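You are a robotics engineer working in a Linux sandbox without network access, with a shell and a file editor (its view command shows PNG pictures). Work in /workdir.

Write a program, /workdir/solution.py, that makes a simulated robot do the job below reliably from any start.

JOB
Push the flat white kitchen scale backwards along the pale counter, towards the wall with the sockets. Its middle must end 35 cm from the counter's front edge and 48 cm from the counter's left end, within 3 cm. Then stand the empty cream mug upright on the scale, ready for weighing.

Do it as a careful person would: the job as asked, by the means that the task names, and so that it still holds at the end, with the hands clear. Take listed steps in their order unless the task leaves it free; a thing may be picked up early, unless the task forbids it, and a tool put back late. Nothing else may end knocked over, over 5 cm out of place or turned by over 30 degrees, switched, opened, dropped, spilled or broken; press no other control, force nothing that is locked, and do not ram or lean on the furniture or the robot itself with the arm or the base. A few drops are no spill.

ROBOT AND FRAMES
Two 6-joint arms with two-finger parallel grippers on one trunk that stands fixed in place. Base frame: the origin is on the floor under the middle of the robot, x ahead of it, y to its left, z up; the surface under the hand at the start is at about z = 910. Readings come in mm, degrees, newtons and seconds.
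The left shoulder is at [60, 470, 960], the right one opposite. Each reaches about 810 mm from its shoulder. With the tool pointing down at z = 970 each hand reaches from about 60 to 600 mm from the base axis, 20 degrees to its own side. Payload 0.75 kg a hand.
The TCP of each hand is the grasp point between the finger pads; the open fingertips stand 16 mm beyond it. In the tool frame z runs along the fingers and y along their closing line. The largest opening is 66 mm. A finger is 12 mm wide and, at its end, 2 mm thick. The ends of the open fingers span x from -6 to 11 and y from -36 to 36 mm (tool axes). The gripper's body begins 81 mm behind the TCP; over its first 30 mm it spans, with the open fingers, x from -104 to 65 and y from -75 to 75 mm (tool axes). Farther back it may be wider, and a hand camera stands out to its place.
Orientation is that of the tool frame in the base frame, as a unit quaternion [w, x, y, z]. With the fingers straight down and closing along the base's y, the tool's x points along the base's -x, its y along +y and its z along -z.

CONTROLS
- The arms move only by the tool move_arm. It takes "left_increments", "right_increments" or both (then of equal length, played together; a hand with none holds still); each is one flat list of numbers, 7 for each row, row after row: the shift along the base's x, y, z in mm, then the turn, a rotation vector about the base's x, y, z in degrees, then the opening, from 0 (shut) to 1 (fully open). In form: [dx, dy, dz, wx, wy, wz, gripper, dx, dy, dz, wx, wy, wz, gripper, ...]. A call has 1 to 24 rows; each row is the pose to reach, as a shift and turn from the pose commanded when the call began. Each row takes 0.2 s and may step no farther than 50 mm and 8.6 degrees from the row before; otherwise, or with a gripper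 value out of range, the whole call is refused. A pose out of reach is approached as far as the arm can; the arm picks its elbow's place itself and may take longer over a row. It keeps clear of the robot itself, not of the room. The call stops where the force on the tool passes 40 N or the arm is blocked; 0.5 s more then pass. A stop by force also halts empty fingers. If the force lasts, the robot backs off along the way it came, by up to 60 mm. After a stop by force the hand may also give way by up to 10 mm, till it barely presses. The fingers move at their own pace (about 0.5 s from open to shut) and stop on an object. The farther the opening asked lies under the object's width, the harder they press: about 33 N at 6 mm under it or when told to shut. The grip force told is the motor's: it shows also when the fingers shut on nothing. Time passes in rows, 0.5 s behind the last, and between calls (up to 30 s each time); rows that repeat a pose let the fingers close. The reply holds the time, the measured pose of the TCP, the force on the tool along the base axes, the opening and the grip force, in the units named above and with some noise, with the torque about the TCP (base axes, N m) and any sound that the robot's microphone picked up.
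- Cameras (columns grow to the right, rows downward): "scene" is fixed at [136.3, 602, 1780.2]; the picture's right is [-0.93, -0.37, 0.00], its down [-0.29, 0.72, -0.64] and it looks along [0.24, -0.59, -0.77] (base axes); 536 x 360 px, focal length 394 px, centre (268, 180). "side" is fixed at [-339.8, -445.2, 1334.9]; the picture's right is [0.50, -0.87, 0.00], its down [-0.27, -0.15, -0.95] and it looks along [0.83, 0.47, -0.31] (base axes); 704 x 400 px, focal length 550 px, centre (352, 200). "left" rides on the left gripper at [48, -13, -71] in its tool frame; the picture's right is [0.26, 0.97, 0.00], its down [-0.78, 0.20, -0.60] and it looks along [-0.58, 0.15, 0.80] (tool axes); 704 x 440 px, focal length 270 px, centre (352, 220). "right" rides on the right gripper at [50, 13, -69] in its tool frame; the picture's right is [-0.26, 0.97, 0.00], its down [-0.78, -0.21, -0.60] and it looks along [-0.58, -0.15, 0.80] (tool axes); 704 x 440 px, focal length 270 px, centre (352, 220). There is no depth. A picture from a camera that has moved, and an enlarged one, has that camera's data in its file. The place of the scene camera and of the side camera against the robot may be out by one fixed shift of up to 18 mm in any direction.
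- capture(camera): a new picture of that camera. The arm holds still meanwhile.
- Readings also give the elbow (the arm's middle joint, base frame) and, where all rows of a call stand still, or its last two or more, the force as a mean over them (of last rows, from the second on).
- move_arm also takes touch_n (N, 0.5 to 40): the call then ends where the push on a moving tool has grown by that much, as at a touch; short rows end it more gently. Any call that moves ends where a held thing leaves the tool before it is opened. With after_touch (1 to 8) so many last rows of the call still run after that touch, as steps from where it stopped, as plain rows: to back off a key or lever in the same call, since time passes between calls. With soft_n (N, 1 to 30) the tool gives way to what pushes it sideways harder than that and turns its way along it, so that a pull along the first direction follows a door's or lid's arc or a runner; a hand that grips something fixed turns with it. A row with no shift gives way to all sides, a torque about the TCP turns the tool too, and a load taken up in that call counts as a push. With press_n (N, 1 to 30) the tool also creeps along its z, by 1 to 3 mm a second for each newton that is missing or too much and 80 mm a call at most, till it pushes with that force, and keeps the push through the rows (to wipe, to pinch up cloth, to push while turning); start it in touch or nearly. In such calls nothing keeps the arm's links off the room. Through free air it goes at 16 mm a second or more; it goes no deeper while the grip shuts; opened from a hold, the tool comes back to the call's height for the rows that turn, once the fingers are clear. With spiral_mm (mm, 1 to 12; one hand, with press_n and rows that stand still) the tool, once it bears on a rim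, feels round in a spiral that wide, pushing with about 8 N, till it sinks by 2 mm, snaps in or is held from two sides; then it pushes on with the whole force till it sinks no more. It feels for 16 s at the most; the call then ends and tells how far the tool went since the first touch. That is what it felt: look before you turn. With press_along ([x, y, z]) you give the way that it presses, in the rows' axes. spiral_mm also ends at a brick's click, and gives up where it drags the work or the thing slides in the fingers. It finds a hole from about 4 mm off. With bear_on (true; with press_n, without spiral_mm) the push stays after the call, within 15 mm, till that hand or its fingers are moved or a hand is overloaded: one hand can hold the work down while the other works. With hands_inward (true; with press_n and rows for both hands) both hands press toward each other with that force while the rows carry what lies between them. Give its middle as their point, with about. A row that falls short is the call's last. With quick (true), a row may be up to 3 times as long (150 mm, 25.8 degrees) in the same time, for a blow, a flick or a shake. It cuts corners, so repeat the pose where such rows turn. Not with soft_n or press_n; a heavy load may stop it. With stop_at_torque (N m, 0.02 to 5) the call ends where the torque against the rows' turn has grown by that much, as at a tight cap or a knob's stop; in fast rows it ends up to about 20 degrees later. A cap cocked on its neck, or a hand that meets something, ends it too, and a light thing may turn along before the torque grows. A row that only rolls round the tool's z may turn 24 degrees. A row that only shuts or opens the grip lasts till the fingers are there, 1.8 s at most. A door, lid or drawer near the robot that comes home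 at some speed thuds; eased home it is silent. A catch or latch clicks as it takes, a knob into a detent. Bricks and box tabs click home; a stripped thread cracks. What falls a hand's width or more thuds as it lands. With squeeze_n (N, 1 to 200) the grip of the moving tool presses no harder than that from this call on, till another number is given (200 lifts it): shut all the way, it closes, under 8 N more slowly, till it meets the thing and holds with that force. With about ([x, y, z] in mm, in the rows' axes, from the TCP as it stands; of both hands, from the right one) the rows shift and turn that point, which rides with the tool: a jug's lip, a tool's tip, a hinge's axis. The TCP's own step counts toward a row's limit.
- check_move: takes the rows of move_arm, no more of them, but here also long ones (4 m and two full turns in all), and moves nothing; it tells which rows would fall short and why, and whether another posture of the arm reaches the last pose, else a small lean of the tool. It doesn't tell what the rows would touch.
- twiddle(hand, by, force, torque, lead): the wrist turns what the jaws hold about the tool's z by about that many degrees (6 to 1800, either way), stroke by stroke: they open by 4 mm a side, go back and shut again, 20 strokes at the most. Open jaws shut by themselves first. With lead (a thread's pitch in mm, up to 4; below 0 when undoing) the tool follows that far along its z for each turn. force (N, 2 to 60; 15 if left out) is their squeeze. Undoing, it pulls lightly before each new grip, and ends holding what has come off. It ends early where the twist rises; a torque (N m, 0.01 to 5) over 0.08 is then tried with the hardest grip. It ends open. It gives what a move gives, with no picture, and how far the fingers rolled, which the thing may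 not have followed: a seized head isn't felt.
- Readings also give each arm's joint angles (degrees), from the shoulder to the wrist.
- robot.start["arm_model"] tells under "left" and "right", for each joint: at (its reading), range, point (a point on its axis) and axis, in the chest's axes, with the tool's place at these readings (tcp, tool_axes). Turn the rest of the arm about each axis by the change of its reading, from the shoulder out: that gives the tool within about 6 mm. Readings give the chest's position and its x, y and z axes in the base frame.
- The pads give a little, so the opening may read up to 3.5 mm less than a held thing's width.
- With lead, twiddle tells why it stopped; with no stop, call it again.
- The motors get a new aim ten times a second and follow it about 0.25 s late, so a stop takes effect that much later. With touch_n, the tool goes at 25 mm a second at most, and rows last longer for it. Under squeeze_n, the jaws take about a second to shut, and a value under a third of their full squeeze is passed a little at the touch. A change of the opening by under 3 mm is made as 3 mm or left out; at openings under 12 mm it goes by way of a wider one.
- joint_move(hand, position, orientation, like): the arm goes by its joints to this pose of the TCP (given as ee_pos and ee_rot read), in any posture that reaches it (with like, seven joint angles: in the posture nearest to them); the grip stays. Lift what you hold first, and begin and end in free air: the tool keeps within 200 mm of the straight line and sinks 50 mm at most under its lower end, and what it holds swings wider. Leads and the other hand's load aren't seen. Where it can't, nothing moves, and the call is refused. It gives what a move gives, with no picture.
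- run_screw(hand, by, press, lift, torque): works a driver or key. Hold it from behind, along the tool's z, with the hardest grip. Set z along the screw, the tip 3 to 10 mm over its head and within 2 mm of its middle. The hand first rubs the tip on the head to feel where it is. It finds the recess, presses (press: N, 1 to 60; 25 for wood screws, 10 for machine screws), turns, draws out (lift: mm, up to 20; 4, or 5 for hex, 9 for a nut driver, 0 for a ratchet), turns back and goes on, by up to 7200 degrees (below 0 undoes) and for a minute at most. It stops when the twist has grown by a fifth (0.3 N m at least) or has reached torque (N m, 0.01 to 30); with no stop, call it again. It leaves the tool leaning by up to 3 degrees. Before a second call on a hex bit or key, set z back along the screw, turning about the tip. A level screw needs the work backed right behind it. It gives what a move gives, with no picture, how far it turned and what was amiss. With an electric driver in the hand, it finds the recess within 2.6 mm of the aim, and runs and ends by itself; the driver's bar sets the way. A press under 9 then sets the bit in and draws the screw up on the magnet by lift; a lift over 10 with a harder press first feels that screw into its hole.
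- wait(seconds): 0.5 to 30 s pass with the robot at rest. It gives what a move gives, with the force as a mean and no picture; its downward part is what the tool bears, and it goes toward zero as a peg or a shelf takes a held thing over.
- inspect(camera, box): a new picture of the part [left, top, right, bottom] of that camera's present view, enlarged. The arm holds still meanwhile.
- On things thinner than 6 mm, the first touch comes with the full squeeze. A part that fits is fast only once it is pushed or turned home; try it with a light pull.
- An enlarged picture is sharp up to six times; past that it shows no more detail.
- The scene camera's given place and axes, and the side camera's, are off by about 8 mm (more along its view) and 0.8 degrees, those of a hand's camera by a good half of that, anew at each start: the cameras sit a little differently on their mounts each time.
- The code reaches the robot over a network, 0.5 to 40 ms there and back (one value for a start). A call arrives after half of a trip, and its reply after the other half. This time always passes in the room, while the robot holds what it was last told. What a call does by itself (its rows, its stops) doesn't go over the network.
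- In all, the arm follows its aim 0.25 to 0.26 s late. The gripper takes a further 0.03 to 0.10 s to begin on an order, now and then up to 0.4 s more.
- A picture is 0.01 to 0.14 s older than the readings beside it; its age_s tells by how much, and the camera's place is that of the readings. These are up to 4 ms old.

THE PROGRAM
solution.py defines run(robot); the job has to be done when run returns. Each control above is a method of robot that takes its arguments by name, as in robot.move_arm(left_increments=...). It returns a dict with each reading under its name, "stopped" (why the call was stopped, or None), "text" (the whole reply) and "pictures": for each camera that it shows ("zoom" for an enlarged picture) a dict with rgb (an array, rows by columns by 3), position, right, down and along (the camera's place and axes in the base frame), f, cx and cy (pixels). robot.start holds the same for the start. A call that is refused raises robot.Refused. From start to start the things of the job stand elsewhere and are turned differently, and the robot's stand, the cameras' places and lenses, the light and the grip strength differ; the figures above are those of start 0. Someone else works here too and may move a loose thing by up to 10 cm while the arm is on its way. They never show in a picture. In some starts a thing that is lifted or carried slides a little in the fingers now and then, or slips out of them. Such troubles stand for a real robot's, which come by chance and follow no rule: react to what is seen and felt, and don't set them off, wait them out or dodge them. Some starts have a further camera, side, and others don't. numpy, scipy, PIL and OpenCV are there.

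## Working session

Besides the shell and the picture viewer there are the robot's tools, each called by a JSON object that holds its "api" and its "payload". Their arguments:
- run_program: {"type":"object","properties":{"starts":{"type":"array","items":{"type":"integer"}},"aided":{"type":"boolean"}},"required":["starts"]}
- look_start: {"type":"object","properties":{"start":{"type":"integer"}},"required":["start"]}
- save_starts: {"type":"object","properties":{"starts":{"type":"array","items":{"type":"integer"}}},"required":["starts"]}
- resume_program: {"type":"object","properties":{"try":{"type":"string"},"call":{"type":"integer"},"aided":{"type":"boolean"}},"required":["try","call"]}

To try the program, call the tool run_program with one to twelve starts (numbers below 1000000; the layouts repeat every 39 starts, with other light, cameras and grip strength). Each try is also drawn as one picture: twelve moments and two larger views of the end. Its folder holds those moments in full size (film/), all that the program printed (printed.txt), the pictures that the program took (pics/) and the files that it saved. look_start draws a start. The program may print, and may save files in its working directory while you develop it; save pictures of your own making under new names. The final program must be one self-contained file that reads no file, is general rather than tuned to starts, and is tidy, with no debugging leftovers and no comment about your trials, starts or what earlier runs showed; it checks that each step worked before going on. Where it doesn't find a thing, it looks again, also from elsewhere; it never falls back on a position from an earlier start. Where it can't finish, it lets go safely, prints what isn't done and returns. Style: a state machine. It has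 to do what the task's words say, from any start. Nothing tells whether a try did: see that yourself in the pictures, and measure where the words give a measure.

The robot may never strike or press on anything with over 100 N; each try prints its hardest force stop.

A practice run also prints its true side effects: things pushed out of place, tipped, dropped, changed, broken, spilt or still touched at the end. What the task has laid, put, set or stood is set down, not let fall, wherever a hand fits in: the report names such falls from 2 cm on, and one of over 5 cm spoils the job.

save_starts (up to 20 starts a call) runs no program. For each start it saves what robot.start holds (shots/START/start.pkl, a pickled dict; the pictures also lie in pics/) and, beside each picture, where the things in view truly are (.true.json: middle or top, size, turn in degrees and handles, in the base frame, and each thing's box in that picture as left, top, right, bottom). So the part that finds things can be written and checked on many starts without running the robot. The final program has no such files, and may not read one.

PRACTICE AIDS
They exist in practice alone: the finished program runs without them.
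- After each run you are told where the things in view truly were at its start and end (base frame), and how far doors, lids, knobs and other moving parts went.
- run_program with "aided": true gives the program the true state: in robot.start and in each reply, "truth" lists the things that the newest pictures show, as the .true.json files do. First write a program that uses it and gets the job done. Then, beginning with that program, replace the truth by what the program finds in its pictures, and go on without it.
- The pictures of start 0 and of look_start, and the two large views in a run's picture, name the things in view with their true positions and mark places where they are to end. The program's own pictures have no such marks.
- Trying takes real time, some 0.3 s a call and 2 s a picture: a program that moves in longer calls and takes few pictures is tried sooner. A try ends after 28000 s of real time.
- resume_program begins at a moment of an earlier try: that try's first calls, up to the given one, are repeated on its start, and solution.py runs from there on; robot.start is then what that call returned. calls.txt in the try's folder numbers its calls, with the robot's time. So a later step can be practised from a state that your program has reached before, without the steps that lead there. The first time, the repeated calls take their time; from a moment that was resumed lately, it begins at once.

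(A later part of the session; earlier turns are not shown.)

{"api": "run_program", "payload": {"starts": [123,124,125]}}

```text
start 123: the program ran to its end; ended at 172 s after 117 calls; force stops 0; side effects: none; picture: runs/019_start123/film.png
truly, at the start (base frame, mm): kitchen scale middle [451.0, -201.0, 919.0], turned -90.0 degrees; tea counter worktop top [579.0, -400.0, 910.0], turned -90.0 degrees; mug middle [350.0, -38.0, 957.0], turned -8.0 degrees; kitchen scale tare button middle [365.0, -256.0, 929.0], slid to -0.0 (shut 0.0, open 2.0); mug middle [430.0, 154.0, 957.0], turned 90.0 degrees; teaspoon middle [370.0, -450.0, 917.0], turned 90.0 degrees; kettle switch middle [573.0, 133.0, 948.0], turned to 0.0 degrees (shut 0.0, open 14.0); top tea counter drawer middle [516.0, 38.0, 787.0], slid to 0.0 (shut 0.0, open 475.0); electric cooking pot heat dial middle [553.0, -460.0, 962.0], turned to 210.0 degrees (shut 210.0, open 0.0); kettle lid middle [671.0, 185.0, 1125.0], turned to -0.0 degrees (shut 0.0, open 82.0); kettle middle [670.0, 157.0, 1024.0], turned -90.0 degrees; dial middle [380.0, -620.0, 958.0], turned to 0.0 degrees (shut 0.0, open 355.0)
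truly, at the end (base frame, mm): kitchen scale middle [627.0, -136.0, 919.0], turned -93.0 degrees; tea counter worktop top [579.0, -400.0, 910.0], turned -90.0 degrees; mug middle [649.0, -155.0, 975.0], turned -41.0 degrees; teaspoon middle [370.0, -450.0, 917.0], turned 90.0 degrees; dial middle [380.0, -620.0, 958.0], turned to 0.0 degrees (shut 0.0, open 355.0); kitchen timer middle [380.0, -620.0, 927.0], turned -90.0 degrees; electric cooking pot heat dial middle [553.0, -460.0, 962.0], turned to 210.0 degrees (shut 210.0, open 0.0); electric cooking pot lid middle [683.0, -460.0, 1125.0], turned -90.0 degrees; mug middle [430.0, 154.0, 957.0], turned 90.0 degrees; electric cooking pot middle [683.0, -460.0, 1005.0], turned -90.0 degrees
truly, parts that move: kitchen scale tare button slides from 0 (shut) to 2 (open) mm: -0 at the start, -0 to -0 on the way, -0 at the end; kettle switch turns from 0 (shut) to 14 (open) degrees: 0 at the start, 0 to 0 on the way, 0 at the end; top tea counter drawer slides from 0 (shut) to 475 (open) mm: 0 at the start, 0 to 0 on the way, 0 at the end; electric cooking pot heat dial turns from 210 (shut) to 0 (open) degrees: 210 at the start, 210 to 210 on the way, 210 at the end; kettle lid turns from 0 (shut) to 82 (open) degrees: -0 at the start, -0 to -0 on the way, -0 at the end; dial turns from 0 (shut) to 355 (open) degrees: 0 at the start, 0 to 0 on the way, 0 at the end; second tea counter drawer slides from 0 (shut) to 475 (open) mm: 0 at the start, 0 to 0 on the way, 0 at the end
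Done.

start 124: the program ran to its end; ended at 217 s after 150 calls; force stops 0; side effects: none; picture: runs/019_start124/film.png
truly, at the start (base frame, mm): kitchen scale middle [425.0, -230.0, 919.0], turned -90.0 degrees; tea counter worktop top [579.0, -400.0, 910.0], turned -90.0 degrees; mug middle [337.0, 61.0, 957.0], turned -69.0 degrees; kitchen scale tare button middle [339.0, -285.0, 929.0], slid to -0.0 (shut 0.0, open 2.0); teaspoon middle [370.0, -450.0, 917.0], turned 90.0 degrees; mug middle [356.0, 268.0, 957.0], turned 90.0 degrees; electric cooking pot heat dial middle [553.0, -460.0, 962.0], turned to 210.0 degrees (shut 210.0, open 0.0); dial middle [380.0, -620.0, 958.0], turned to 0.0 degrees (shut 0.0, open 355.0); kettle lid middle [671.0, 185.0, 1125.0], turned to -0.0 degrees (shut 0.0, open 82.0); kitchen timer middle [380.0, -620.0, 927.0], turned -90.0 degrees; electric cooking pot lid middle [683.0, -460.0, 1125.0], turned -90.0 degrees; kettle switch middle [573.0, 133.0, 948.0], turned to 0.0 degrees (shut 0.0, open 14.0); electric cooking pot middle [683.0, -460.0, 1005.0], turned -90.0 degrees; kettle middle [670.0, 157.0, 1024.0], turned -90.0 degrees; kettle base middle [670.0, 188.0, 921.0], turned -90.0 degrees
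truly, at the end (base frame, mm): kitchen scale middle [621.0, -121.0, 919.0], turned -87.0 degrees; tea counter worktop top [579.0, -400.0, 910.0], turned -90.0 degrees; mug middle [623.0, -132.0, 975.0], turned -53.0 degrees; dial middle [380.0, -620.0, 958.0], turned to 0.0 degrees (shut 0.0, open 355.0); teaspoon middle [370.0, -450.0, 917.0], turned 90.0 degrees; kitchen timer middle [380.0, -620.0, 927.0], turned -90.0 degrees; mug middle [356.0, 268.0, 957.0], turned 90.0 degrees; electric cooking pot heat dial middle [553.0, -460.0, 962.0], turned to 210.0 degrees (shut 210.0, open 0.0); electric cooking pot lid middle [683.0, -460.0, 1125.0], turned -90.0 degrees; electric cooking pot middle [683.0, -460.0, 1005.0], turned -90.0 degrees
truly, parts that move: kitchen scale tare button slides from 0 (shut) to 2 (open) mm: -0 at the start, -0 to -0 on the way, -0 at the end; electric cooking pot heat dial turns from 210 (shut) to 0 (open) degrees: 210 at the start, 210 to 210 on the way, 210 at the end; dial turns from 0 (shut) to 355 (open) degrees: 0 at the start, 0 to 0 on the way, 0 at the end; kettle lid turns from 0 (shut) to 82 (open) degrees: -0 at the start, -0 to -0 on the way, -0 at the end; kettle switch turns from 0 (shut) to 14 (open) degrees: 0 at the start, 0 to 0 on the way, 0 at the end; top tea counter drawer slides from 0 (shut) to 475 (open) mm: 0 at the start, 0 to 0 on the way, 0 at the end; second tea counter drawer slides from 0 (shut) to 475 (open) mm: 0 at the start, 0 to 0 on the way, 0 at the end
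Done.

start 125: the program ran to its end; ended at 215 s after 143 calls; force stops 0; side effects: none; picture: runs/019_start125/film.png
truly, at the start (base frame, mm): kitchen scale middle [370.0, -79.0, 919.0], turned -90.0 degrees; tea counter worktop top [579.0, -400.0, 910.0], turned -90.0 degrees; mug middle [474.0, 132.0, 957.0], turned 148.0 degrees; kitchen scale tare button middle [284.0, -134.0, 929.0], slid to -0.0 (shut 0.0, open 2.0); mug middle [430.0, 296.0, 957.0], turned 90.0 degrees; teaspoon middle [370.0, -450.0, 917.0], turned 90.0 degrees; kettle switch middle [573.0, 133.0, 948.0], turned to 0.0 degrees (shut 0.0, open 14.0); electric cooking pot heat dial middle [553.0, -460.0, 962.0], turned to 210.0 degrees (shut 210.0, open 0.0); top tea counter drawer middle [516.0, 38.0, 787.0], slid to 0.0 (shut 0.0, open 475.0); kettle lid middle [671.0, 185.0, 1125.0], turned to -0.0 degrees (shut 0.0, open 82.0); kettle middle [670.0, 157.0, 1024.0], turned -90.0 degrees
truly, at the end (base frame, mm): kitchen scale middle [627.0, -127.0, 919.0], turned -90.0 degrees; tea counter worktop top [579.0, -400.0, 910.0], turned -90.0 degrees; mug middle [626.0, -117.0, 975.0], turned 100.0 degrees; dial middle [380.0, -620.0, 958.0], turned to 0.0 degrees (shut 0.0, open 355.0); teaspoon middle [370.0, -450.0, 917.0], turned 90.0 degrees; kitchen timer middle [380.0, -620.0, 927.0], turned -90.0 degrees; mug middle [430.0, 296.0, 957.0], turned 90.0 degrees; electric cooking pot heat dial middle [553.0, -460.0, 962.0], turned to 210.0 degrees (shut 210.0, open 0.0); electric cooking pot lid middle [683.0, -460.0, 1125.0], turned -90.0 degrees; electric cooking pot middle [683.0, -460.0, 1005.0], turned -90.0 degrees
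truly, parts that move: kitchen scale tare button slides from 0 (shut) to 2 (open) mm: -0 at the start, -0 to -0 on the way, -0 at the end; kettle switch turns from 0 (shut) to 14 (open) degrees: 0 at the start, 0 to 0 on the way, 0 at the end; electric cooking pot heat dial turns from 210 (shut) to 0 (open) degrees: 210 at the start, 210 to 210 on the way, 210 at the end; top tea counter drawer slides from 0 (shut) to 475 (open) mm: 0 at the start, 0 to 0 on the way, 0 at the end; kettle lid turns from 0 (shut) to 82 (open) degrees: -0 at the start, -0 to -0 on the way, -0 at the end; dial turns from 0 (shut) to 355 (open) degrees: 0 at the start, 0 to 0 on the way, 0 at the end; second tea counter drawer slides from 0 (shut) to 475 (open) mm: 0 at the start, 0 to 0 on the way, 0 at the end
Done.
```

```bash
cd /workdir && sed -n 1270,1560p solution.py
```

```text
            positions, axes = carry.pinch.pose(xy, rims, heading)
            joints, spare = arm.solve(positions, axes)
            load = room.clearance(carried_points(xy, rims, mug.yaw + heading - carry.heading))
            if (spare.min() > 4 and np.abs(np.diff(joints, axis=0)).max() < rad(20)
                    and load.min() > min(15, load[0] - 1)
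                    and room.clearance(placed(arm.hull(MUG_WALL), positions, axes)).min() > 10):
                return carry
    return None


def scale_targets(scale, arms):
    """Places for the mug on the scale: its middle, or a little toward the nearer shoulder."""
    toward = unit(min((arm.shoulder[:2] - scale.xy for arm in arms), key=norm))
    return [((offset / 15) ** 2, Mug(scale.xy + offset * toward, None, SCALE_Z + MUG_HEIGHT)) for offset in (0, 12, 24)]


def free_spots(room, scale, mug):
    """Places on the counter's front where the mug can stand for a while, the near and roomy ones first."""
    spots = grid(COUNTER_FRONT + np.array([70, 125, 180]), room.goal[1] + np.arange(-150, 401, 50)).reshape(-1, 2)
    gaps = np.minimum(from_scale(scale, spots), room.mug_clearance(at_height(spots[:, None], COUNTER_Z)))
    ways = norm(spots - mug.xy)
    order = np.argsort(ways + 5 * np.maximum(HANDLE_REACH + 15 - gaps, 0))
    return [Mug(spots[k], None) for k in order if gaps[k] > MUG_RADIUS + 22 and ways[k] > 40]


def on_scale(mug, scale):
    return bool(mug.rim > COUNTER_Z + MUG_HEIGHT and (np.abs(scale.inward(mug.xy)) < SCALE_HALF - MUG_RADIUS).all())


def plan_loading(arms, room, scale, mug):
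    """The carry that brings the mug onto the scale or, where that is hard, to a spot from which it is easier."""
    targets = scale_targets(scale, arms)
    best = plan_carry(arms, room, scale, mug, targets)
    least = best.cost if best else np.inf
    if not best or best.pinch.tilt > rad(43):
        for spot in free_spots(room, scale, mug)[:14]:
            first = plan_carry(arms, room, scale, mug, [(0.0, spot)])
            then = first and plan_carry(arms, room, scale, Mug(spot.xy, mug.yaw + first.turn), targets)
            if then and first.cost + then.cost + 1.5 < least:
                best, least = first, first.cost + then.cost + 1.5
    return best


def plan_placing(arms, room, scale, mug):
    """The next push or, if the mug is in the way of a much better one, the carry that takes it away; or None."""
    push = None if mug.rim > COUNTER_Z + MUG_HEIGHT else plan_push(arms, replace(room, mugs=(*room.mugs, mug)), scale)
    most = push.cost - 3 if push else np.inf
    unhindered, best = plan_push(arms, room, scale, most), None
    for spot in free_spots(room, scale, mug) if unhindered else ():
        turned_away = replace(room, mugs=(*room.mugs, Mug(spot.xy, bearing(spot.xy - scale.xy))))
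        carry = (plan_leg(arms, turned_away, scale, unhindered.hold, unhindered.length)
                 and plan_carry(arms, room, scale, mug, [(0.0, spot)]))
        if carry and (not best or carry.cost < best.cost - 1):
            cleared = replace(room, mugs=(*room.mugs, Mug(spot.xy, mug.yaw + carry.turn)))
            if plan_push(arms, cleared, scale, min(most, unhindered.cost + 2)):
                best = carry
        if best and best.cost < 3.5:
            break
    return best or push


# ---------------------------------------------------------------- moving and looking

class Setback(Exception):
    """A step went otherwise than planned; the job looks afresh and goes on from what it sees."""


class Hands:
    """Moves the arms and takes pictures."""

    def __init__(self, robot):
        self.robot = robot
        self.arms = self.left, self.right = Arm("left", robot.start), Arm("right", robot.start)

    def read(self, reply):
        for arm in self.arms:
            arm.read(reply)
        return reply

    def capture(self, camera):
        return self.robot.capture(camera=camera)["pictures"][camera]

    def look(self, arm):
        return arm.view(self.capture(arm.name))

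    def play(self, arm, path):
        """Moves along a path of joints; False if the robot stopped on the way."""
        held, aims, stopped = arm.holds(), arm.aims([*path, path[-1]]), None
        while aims and not stopped:
            rows, aims = arm.rows(aims[:24]), aims[24:]
            stopped = self.read(self.robot.move_arm(**{arm.name + "_increments": rows}))["stopped"]
        if stopped:
            arm.halt()
        if held and not arm.holds():
            raise Setback("the mug slipped out")
        return not stopped

    def move(self, arm, way):
        """Moves through the air on the path that way() gives. As friction alone can stop it, it tries again."""
        patience = 6
        while patience > 0:
            before = arm.position
            if self.play(arm, way()):
                return arm.learn_sag()
            patience -= 1 if norm(arm.position - before) > 5 else 2
        raise Setback(f"the {arm.name} hand was stopped on its way")

    def glide(self, arm, position, axes, step=25.0):
        self.move(arm, lambda: arm.line(position, axes, step))

    def settle(self, arm, position, axes, step=15.0):
        for _ in range(3):
            self.glide(arm, position, axes, step)
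            if norm(arm.position - position) < 3:
                break
        if norm(arm.position - position) > 10:
            raise Setback(f"the {arm.name} hand doesn't get to its place")

    def feel_down(self, arm, position, axes):
        """Lowers the hand till something holds it back, as it should near this pose, and eases off there.

        The soft joints keep the touch light; near the shoulder they are stiffer, so the steps are shorter there."""
        step = np.interp(norm(position[:2] - arm.shoulder[:2]), [300, 550], [4.5, 8.0])
        for k, depth in enumerate(np.arange(-12, 32, step)):
            before, aim = arm.position[2], position - depth * UP
            arrived = self.play(arm, arm.line(aim, axes, 4.0 if k else 8.0))
            behind = arm.position[2] - aim[2]
            stalled = depth > 0 and before - arm.position[2] < 0.3 * step and behind > 0.9 * step
            if behind > (3 if k else 6) and arm.force[2] > 19 or stalled and (arrived or step < 6):
                arm.heading_for = arm.joints
                self.play(arm, [arm.joints])
                return
            if arrived and not k:
                arm.learn_sag()
        raise Setback(f"the {arm.name} hand felt nothing under it")

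    def travel(self, arm, room, position, axes):
        """Goes to a pose: straight where that is short and clear, else by way of the free air."""
        positions, turns = map(np.array, zip(*between((arm.position, arm.axes), (position, axes), 25.0)))
        hull = placed(arm.hull(), positions, turns)
        if (len(positions) > 7 or room.clearance(hull).min() < 15 or hull[..., 2].min() < SCALE_Z + 25
                or arm.solve(positions, turns)[1].min() < 5):
            if not in_free_air(placed(arm.hull(), arm.position, arm.axes)):
                self.glide(arm, way_out(arm, room, arm.position, arm.axes), arm.axes)
            entry = way_out(arm, room, position, axes)
            arm.sag *= min(1, rad(1.5) / (np.abs(arm.sag).max() + 1e-9))
            self.move(arm, lambda: arm.swing(entry, axes))
            if norm(entry - position) < 1:
                return
        self.glide(arm, position, axes)

    def park(self, arm, room):
        position = np.array([270.0, 480.0 * arm.side, FREE_AIR_Z + 85])
        if norm(arm.position - position) > 40:
            self.travel(arm, room, position, tool_axes(0.0, rad(10)))

    def look_from(self, arm, room, pose, tried, as_read=True):
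        """Takes a picture from a pose, with the other arm out of the way, and notes its eye as tried."""
        if pose is None:
            raise Setback("there is no place to look from")
        self.park(self.right if arm is self.left else self.left, room)
        self.travel(arm, room, *pose)
        if as_read:
            arm.distrust()
        view = self.look(arm)
        tried.append(view.position)
        return view

    def grip(self, arm, opening):
        arm.opening = opening
        self.read(self.robot.move_arm(**{arm.name + "_increments": arm.rows([arm.aim] * 4)}))


# ---------------------------------------------------------------- the job

class Job:
    """The state machine. Each state is a method that gives the next state, or None at the end.

    tried holds where each state has looked from since something was last moved, so that it looks from elsewhere."""
    MOST_STEPS, MOST_SETBACKS, MOST_PUSHES = 160, 12, 12

    def __init__(self, robot):
        self.hands = Hands(robot)
        self.scale = self.goal = self.mug = self.plan = self.pinch = None
        self.mug_seen = self.fumbled = False
        self.other_mugs, self.litter, self.corners, self.glares = [], [], [], []
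        self.tried = defaultdict(list)
        self.pushes = self.setbacks = 0
        self.undone = ["the scale isn't at its place", "the mug isn't on the scale"]

    def run(self):
        # A picture that makes no sense can also show as an error in the numerics.
        troubles = Setback, self.hands.robot.Refused, ValueError, IndexError, cv2.error
        state = self.search
        for _ in range(self.MOST_STEPS):
            try:
                state = state()
            except troubles as trouble:
                print(f"{state.__name__}: {trouble}")
                self.setbacks += 1
                state = self.recover if self.setbacks <= self.MOST_SETBACKS else None
            if state is None:
                break
        for step in (self.let_go, self.park):
            try:
                step()
            except troubles as trouble:
                print(f"{step.__name__}: {trouble}")
        print("Not done: " + "; ".join(self.undone) if self.undone else "Done.")

    # ------------------------------------------------------------ what is known

    def room(self, *mugs):
        glare = np.median(self.glares, 0) if self.glares else None
        return Room(self.goal, (*self.other_mugs, *filter(None, mugs)), glare, self.litter)

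    def miss(self):
        return norm(self.goal - self.scale.xy)

    def loaded(self):
        """Whether the mug stands well on the scale; one that slipped onto it is set down afresh."""
        return on_scale(self.mug, self.scale) and not self.fumbled

    def sight_scale(self, view, around):
        """Fits the scale in a picture from high up, and notes the mugs and where the lamp's glare falls."""
        glare = find_glare(view)
        if glare is not None:
            self.glares.append(glare)
        fit = find_scale(view, around, (260, 280))
        if fit:
            self.scale = fit[1]
            self.hands.left.trust(fit[0])
            self.note_mugs(fit[0])
        return fit

    def corner_guess(self, attempt):
        """Where the counter's corner was seen, or else one of the places beyond the things on it where it may be."""
        if self.corners and attempt % 4 != 3:
            return self.corners[-1]
        nearest = max([self.scale.xy[1] + 480, *(mug.xy[1] + 130 for mug in self.room(self.mug).mugs)])
        return np.array([COUNTER_FRONT, nearest + (0, 100, 200, 50, -100)[attempt % 5]])

    def note_mugs(self, view):
        middle = np.array([COUNTER_FRONT + 230, view.position[1]])
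        for kind, mug in find_mugs(view, self.scale, middle, (230, 480))[::-1]:
            for old in self.room(self.mug).mugs:
                if mug.yaw is None and norm(old.xy - mug.xy) < 25:
                    mug.yaw = old.yaw
            if kind == "cream":
                self.mug, self.mug_seen = mug, True
                self.other_mugs = [old for old in self.other_mugs if norm(old.xy - mug.xy) > MUG_RADIUS]
            elif not self.mug or norm(self.mug.xy - mug.xy) > MUG_RADIUS:
                self.other_mugs = [old for old in self.other_mugs if norm(old.xy - mug.xy) > 120] + [mug]

    # ------------------------------------------------------------ states that look

    def search(self):
        """Finds the scale: where it was last, where the fixed cameras suggest, or anywhere along the counter."""
        hands, arm, tried = self.hands, self.hands.left, self.tried["search"]
        middle = np.array([COUNTER_FRONT + 190, 0.0])
        guesses = [guess for camera in ("scene", "side") if camera in hands.robot.start["pictures"]
                   for guess in scale_candidates(View.of(hands.capture(camera)), middle, (230, 450)) if guess[0] > 0.8]
        places = [self.scale, *(place for _, place in sorted(guesses, key=lambda guess: -guess[0])[:1])]
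        for spot in [place.xy for place in places if place] + [middle + [0, y] for y in (-150, 50, -270, 200, -50)]:
            needed, wanted = (at_height(spot + radius * RING[::6], SCALE_Z) for radius in (115, 210))
            room = self.room(self.mug)
            pose = overhead_pose(arm, room, needed, wanted, tried)
            if pose and self.sight_scale(hands.look_from(arm, room, pose, tried), spot):
                return self.survey
        raise Setback("the scale isn't to be seen")

    def survey(self):
        """Measures the scale's place from the counter's corner; two pictures must agree on that corner."""
        arm, tried, misses, self.mug_seen = self.hands.left, self.tried["survey"], 0, False
        for attempt in range(8):
            room = self.room(self.mug)
            pose = survey_pose(arm, room, self.scale, self.corner_guess(attempt), tried)
            read = self.hands.look_from(arm, room, pose, tried)
            fit = self.sight_scale(read, self.scale.xy)
            if fit is None:
                misses += 1
                if misses == 3:
                    return self.search
                continue
            measured = measure_counter(read, *fit, self.room(self.mug).mugs)
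            if measured:
                view, self.scale, corner, doubt = measured
                agreed = any(norm(corner - earlier) < 25 for earlier in self.corners)
                self.corners.append(corner)
                if agreed and doubt < 6 + attempt and ("logo" in fit[2] or attempt > 2):
                    arm.trust(view)
```

```bash
cd /workdir && sed -n 1560,1790p solution.py
```

```text
                    arm.trust(view)
                    self.note_mugs(view)
                    self.litter = find_litter(view, self.scale, self.room(self.mug).mugs)
                    self.goal = corner + GOAL_FROM_CORNER
                    return self.find_mug
        raise Setback("the counter's corner isn't to be made out")

    def find_mug(self):
        """Looks down at the cream mug till its place, its handle and its neighbours are known."""
        arm, tried = self.hands.left, self.tried["find_mug"]
        spots = [self.mug.xy] if self.mug else []
        spots += [np.array([COUNTER_FRONT + 130, self.goal[1] + y]) for y in (250, 80, 380, -100)] + [self.scale.xy]
        for looks in range(9):
            if self.mug_seen and (self.loaded() and self.miss() <= GOAL_TOLERANCE
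                                  or self.mug.yaw is not None and (self.other_mugs or looks > 1)):
                return self.choose
            if self.mug_seen and looks > 3:
                self.mug.yaw = bearing(self.mug.xy - tried[-1][:2])
                return self.choose
            if not (self.mug_seen or spots):
                break
            spot = self.mug.xy if self.mug_seen else spots.pop(0)
            needed, wanted = (at_height(spot + radius * RING[::6], COUNTER_Z + MUG_HEIGHT) for radius in (75, 170))
            room = self.room(self.mug)
            pose = overhead_pose(arm, room, needed, wanted, tried)
            if pose:
                self.note_mugs(self.hands.look_from(arm, room, pose, tried, as_read=False))
        self.fumbled = False
        raise Setback("the cream mug isn't to be seen standing")

    def choose(self):
        """Judges what is still to do, and plans the next push or carry."""
        arms, miss, loaded = self.hands.arms, self.miss(), self.loaded()
        self.undone = ([f"the scale is {miss:.0f} mm from its place"] * int(miss > GOAL_TOLERANCE)
                       + ["the mug isn't on the scale"] * (not loaded))
        good_enough = GOAL_TOLERANCE if loaded else min(11 + 1.5 * self.pushes, GOAL_TOLERANCE - 6)
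        if miss > good_enough and self.pushes < self.MOST_PUSHES:
            self.plan = plan_placing(arms, self.room(), self.scale, self.mug)
            if isinstance(self.plan, Push):
                return self.push
            if self.plan and miss > GOAL_TOLERANCE - 8:
                return self.pick_up
        if loaded:
            return None
        self.plan = plan_loading(arms, self.room(), self.scale, self.mug)
        return self.plan and self.pick_up

    # ------------------------------------------------------------ states that push the scale

    def push(self):
        """Checks the scale from close by, which also shows how the hand stands, and brings the hand before it."""
        hands, push, arm, tried = self.hands, self.plan, self.plan.arm, self.tried["push"]
        room, planned, self.fumbled = self.room(self.mug), self.scale, False
        arm.distrust()
        for attempt in range(4):
            pose = close_pose(arm, room, *push.pose(planned, RUN_UP[1, 0]), scale_marks(planned), (70, 260), tried)
            fit = find_scale(hands.look_from(arm, room, pose, tried), planned.xy, (230, 230))
            if fit and ("logo" in fit[2] or attempt):
                break
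        else:
            raise Setback("the scale doesn't show from close by")
        view, self.scale, _ = fit
        twist = wrap(planned.yaw - self.scale.yaw)
        seen = Place(Place(view.pivot[:2], twist).outward(self.scale.xy - view.pivot[:2]), planned.yaw)
        if norm(seen.xy - planned.xy) > 2 * FRAME_SLACK or abs(twist) > rad(9):
            raise Setback("the scale isn't where it was")
        arm.trust(view.corrected(0.0, twist * UP))
        self.scale, push.start = seen, planned.xy
        hands.travel(arm, room, *push.pose(seen, *RUN_UP[0]))
        self.check_scale(arm)
        return self.feel_height

    def check_scale(self, arm):
        """Makes sure that the scale lies where the hand is making for, and refines its place.

        The farther off its button is, the more of what shows comes from the camera's tilt."""
        drift = scale_drift(self.hands.look(arm), self.scale, 20)
        if drift is None:
            raise Setback("the scale isn't before the fingers")
        weight = np.interp(norm(self.plan.hold.xy - BUTTON), [60, 140], [0.9, 0.25])
        self.scale = Place(self.scale.xy + weight * drift, self.scale.yaw)

    def feel_height(self):
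        """The scale is too flat for the height that pictures give, so the fingertips find it by a light touch."""
        hands, push, arm = self.hands, self.plan, self.plan.arm
        position, axes = push.touch_pose(self.scale)
        hands.glide(arm, position + 24 * UP, axes)
        self.check_scale(arm)
        hands.feel_down(arm, position, axes)
        if arm.position[2] > position[2] + 14:
            hands.glide(arm, arm.position + 30 * UP, axes)
            raise Setback("the fingers came down on something")
        arm.correct(at_height(arm.position[:2], position[2]), arm.axes)
        hands.glide(arm, position + 32 * UP, axes)
        return self.shove

    def shove(self):
        """Slides the scale in short strokes, for as long as a look after each shows that it goes along."""
        hands, push, arm = self.hands, self.plan, self.plan.arm
        for station in RUN_UP[:-1]:
            hands.glide(arm, *push.pose(self.scale, *station), 12.0)
            self.check_scale(arm)
        start, way, stops = self.scale, direction(self.scale.yaw + push.hold.way), 0
        hands.glide(arm, *push.pose(start, *RUN_UP[-1]), 8.0)
        self.pushes += 1
        length = max(push.length - max((start.xy - push.start) @ way - FRAME_SLACK, 0), 0)
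        strokes = list(np.linspace(0, length, 2 + int(length / 30)))
        while strokes and stops < 6:
            before, (position, axes) = arm.position, push.pose(start, strokes[0], 1.5 * min(stops, 2))
            arrived = hands.play(arm, arm.line(position, axes, 8.0))
            behind = position - arm.position
            self.scale = Place(start.xy + max(strokes[0] - behind[:2] @ way, 0) * way, start.yaw)
            drift = scale_drift(hands.look(arm), self.scale, 16)
            if drift is None or norm(drift - (drift @ way) * way) > 10:
                break
            if not arrived:
                stops += 1 if norm(arm.position - before) > 4 else 3
            elif norm(behind) < 15:
                arm.learn_sag()
            if arrived or behind[:2] @ way < 8:
                del strokes[0]
        for station in RUN_OUT:
            hands.glide(arm, *push.pose(self.scale, *station), 12.0)
        self.tried.clear()
        return self.survey

    # ------------------------------------------------------------ states that move the mug

    def sight_mug(self, view):
        """Refines the mug's place and the hand's pose from a close picture; False if the mug doesn't show.

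        A mug that slipped near the scale's edge may stand on either side of it or lean; then its rim has to do."""
        astride = self.fumbled and from_scale(self.scale, self.mug.xy) < MUG_RADIUS + FRAME_SLACK
        rims = np.linspace(COUNTER_Z, SCALE_Z, 3) + MUG_HEIGHT if astride else [self.mug.rim]
        candidates = [(score, Mug(xy, self.mug.yaw, rim))
                      for rim in rims for score, xy in rim_candidates(view, self.mug.xy, (130, 130), rim)[:4]]
        for score, seen in sorted(candidates, key=lambda candidate: -candidate[0]):
            kind, near = mug_kind(view, seen), norm(seen.xy - self.mug.xy) < 2 * FRAME_SLACK
            if score > 0.4 and (kind == "cream" or near and kind is None):
                fit = fit_mug(view, seen) or astride and kind and (view, seen)
                if fit:
                    view, self.mug = fit
                    if not near:
                        self.mug.yaw = None
                        raise Setback("the mug isn't where it was")
                    self.plan.pinch.arm.trust(view)
                    return True
        return False

    def pick_up(self):
        """Checks the mug from close by and pinches its wall."""
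        hands, carry, tried = self.hands, self.plan, self.tried["pick_up"]
        pinch, arm = carry.pinch, carry.pinch.arm
        room, rim = self.room(self.mug), at_height(self.mug.xy + MUG_RADIUS * RING[::6], self.mug.rim)
        arm.distrust()
        for _ in range(3):
            pose = close_pose(arm, room, *pinch.pose(self.mug.xy, self.mug.rim, carry.heading), rim, (70, 200), tried)
            if self.sight_mug(hands.look_from(arm, room, pose, tried)):
                break
        else:
            raise Setback("the mug doesn't show from close by")
        if arm.solve(*pinch.pose(self.mug.xy, self.mug.rim + CARRY_GAP, carry.heading))[1] < LEAST_SPARE - 6:
            return self.choose
        hands.glide(arm, *pinch.clear_of(*pinch.pose(self.mug.xy, self.mug.rim, carry.heading)), 15.0)
        self.sight_mug(hands.look(arm))
        self.pinch = pinch
        hands.settle(arm, *pinch.pose(self.mug.xy, self.mug.rim, carry.heading), 10.0)
        hands.grip(arm, 0.0)
        if not arm.holds():
            raise Setback("the fingers missed the mug's wall")
        return self.carry

    def carry(self):
        """Lifts the mug a little and takes it over its target in stages, higher once it has slid in the fingers."""
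        hands, pinch, arm = self.hands, self.pinch, self.pinch.arm
        xy, rims, headings = self.plan.way(self.mug, self.scale)
        hands.settle(arm, *pinch.pose(xy[0], rims[0], headings[0]), 8.0)
        for part in np.array_split(np.arange(1, len(xy)), 1 + len(xy) // 4):
            lift = np.clip(1.3 * mug_droop(hands.look(arm), pinch.held()), 0, 14)
            path = arm.solve(*pinch.pose(xy[part], rims[part] + lift, headings[part]))[0]
            self.mug = replace(self.mug, xy=xy[part].mean(0))
            hands.move(arm, lambda: path[np.argmin(norm(path - arm.joints)):])
        return self.set_down

    def set_down(self):
        """Lowers the mug till it stands, and lets it go."""
        carry, target = self.plan, self.plan.target
        self.hands.feel_down(self.pinch.arm, *self.pinch.pose(target.xy, target.rim, carry.heading + carry.turn))
        self.mug, self.fumbled = replace(target, yaw=self.mug.yaw + carry.turn), False
        self.release()
        return self.survey

    def release(self):
        pinch, arm, self.pinch = self.pinch, self.pinch.arm, None
        self.tried.clear()
        self.hands.grip(arm, FULL_OPENING)
        self.hands.glide(arm, *pinch.clear_of(arm.position, arm.axes), 10.0)

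    # ------------------------------------------------------------ states after a setback and at the end

    def recover(self):
        """Looks afresh. After a slip the scale is still where it was measured, but the mug may hide its marks."""
        self.fumbled, self.mug_seen = self.fumbled or self.pinch is not None, False
        self.let_go()
        return self.find_mug if self.fumbled else self.survey if self.scale else self.search

    def let_go(self):
        """Sets down what the hand may hold, just where it is."""
        if self.pinch:
            arm = self.pinch.arm
            with suppress(Setback):
                if arm.holds():
                    self.hands.feel_down(arm, arm.position - 12 * UP, arm.axes)
            self.release()

    def park(self):
        for arm in self.hands.arms:
            self.hands.park(arm, self.room(self.mug))


def run(robot):
    Job(robot).run()
```

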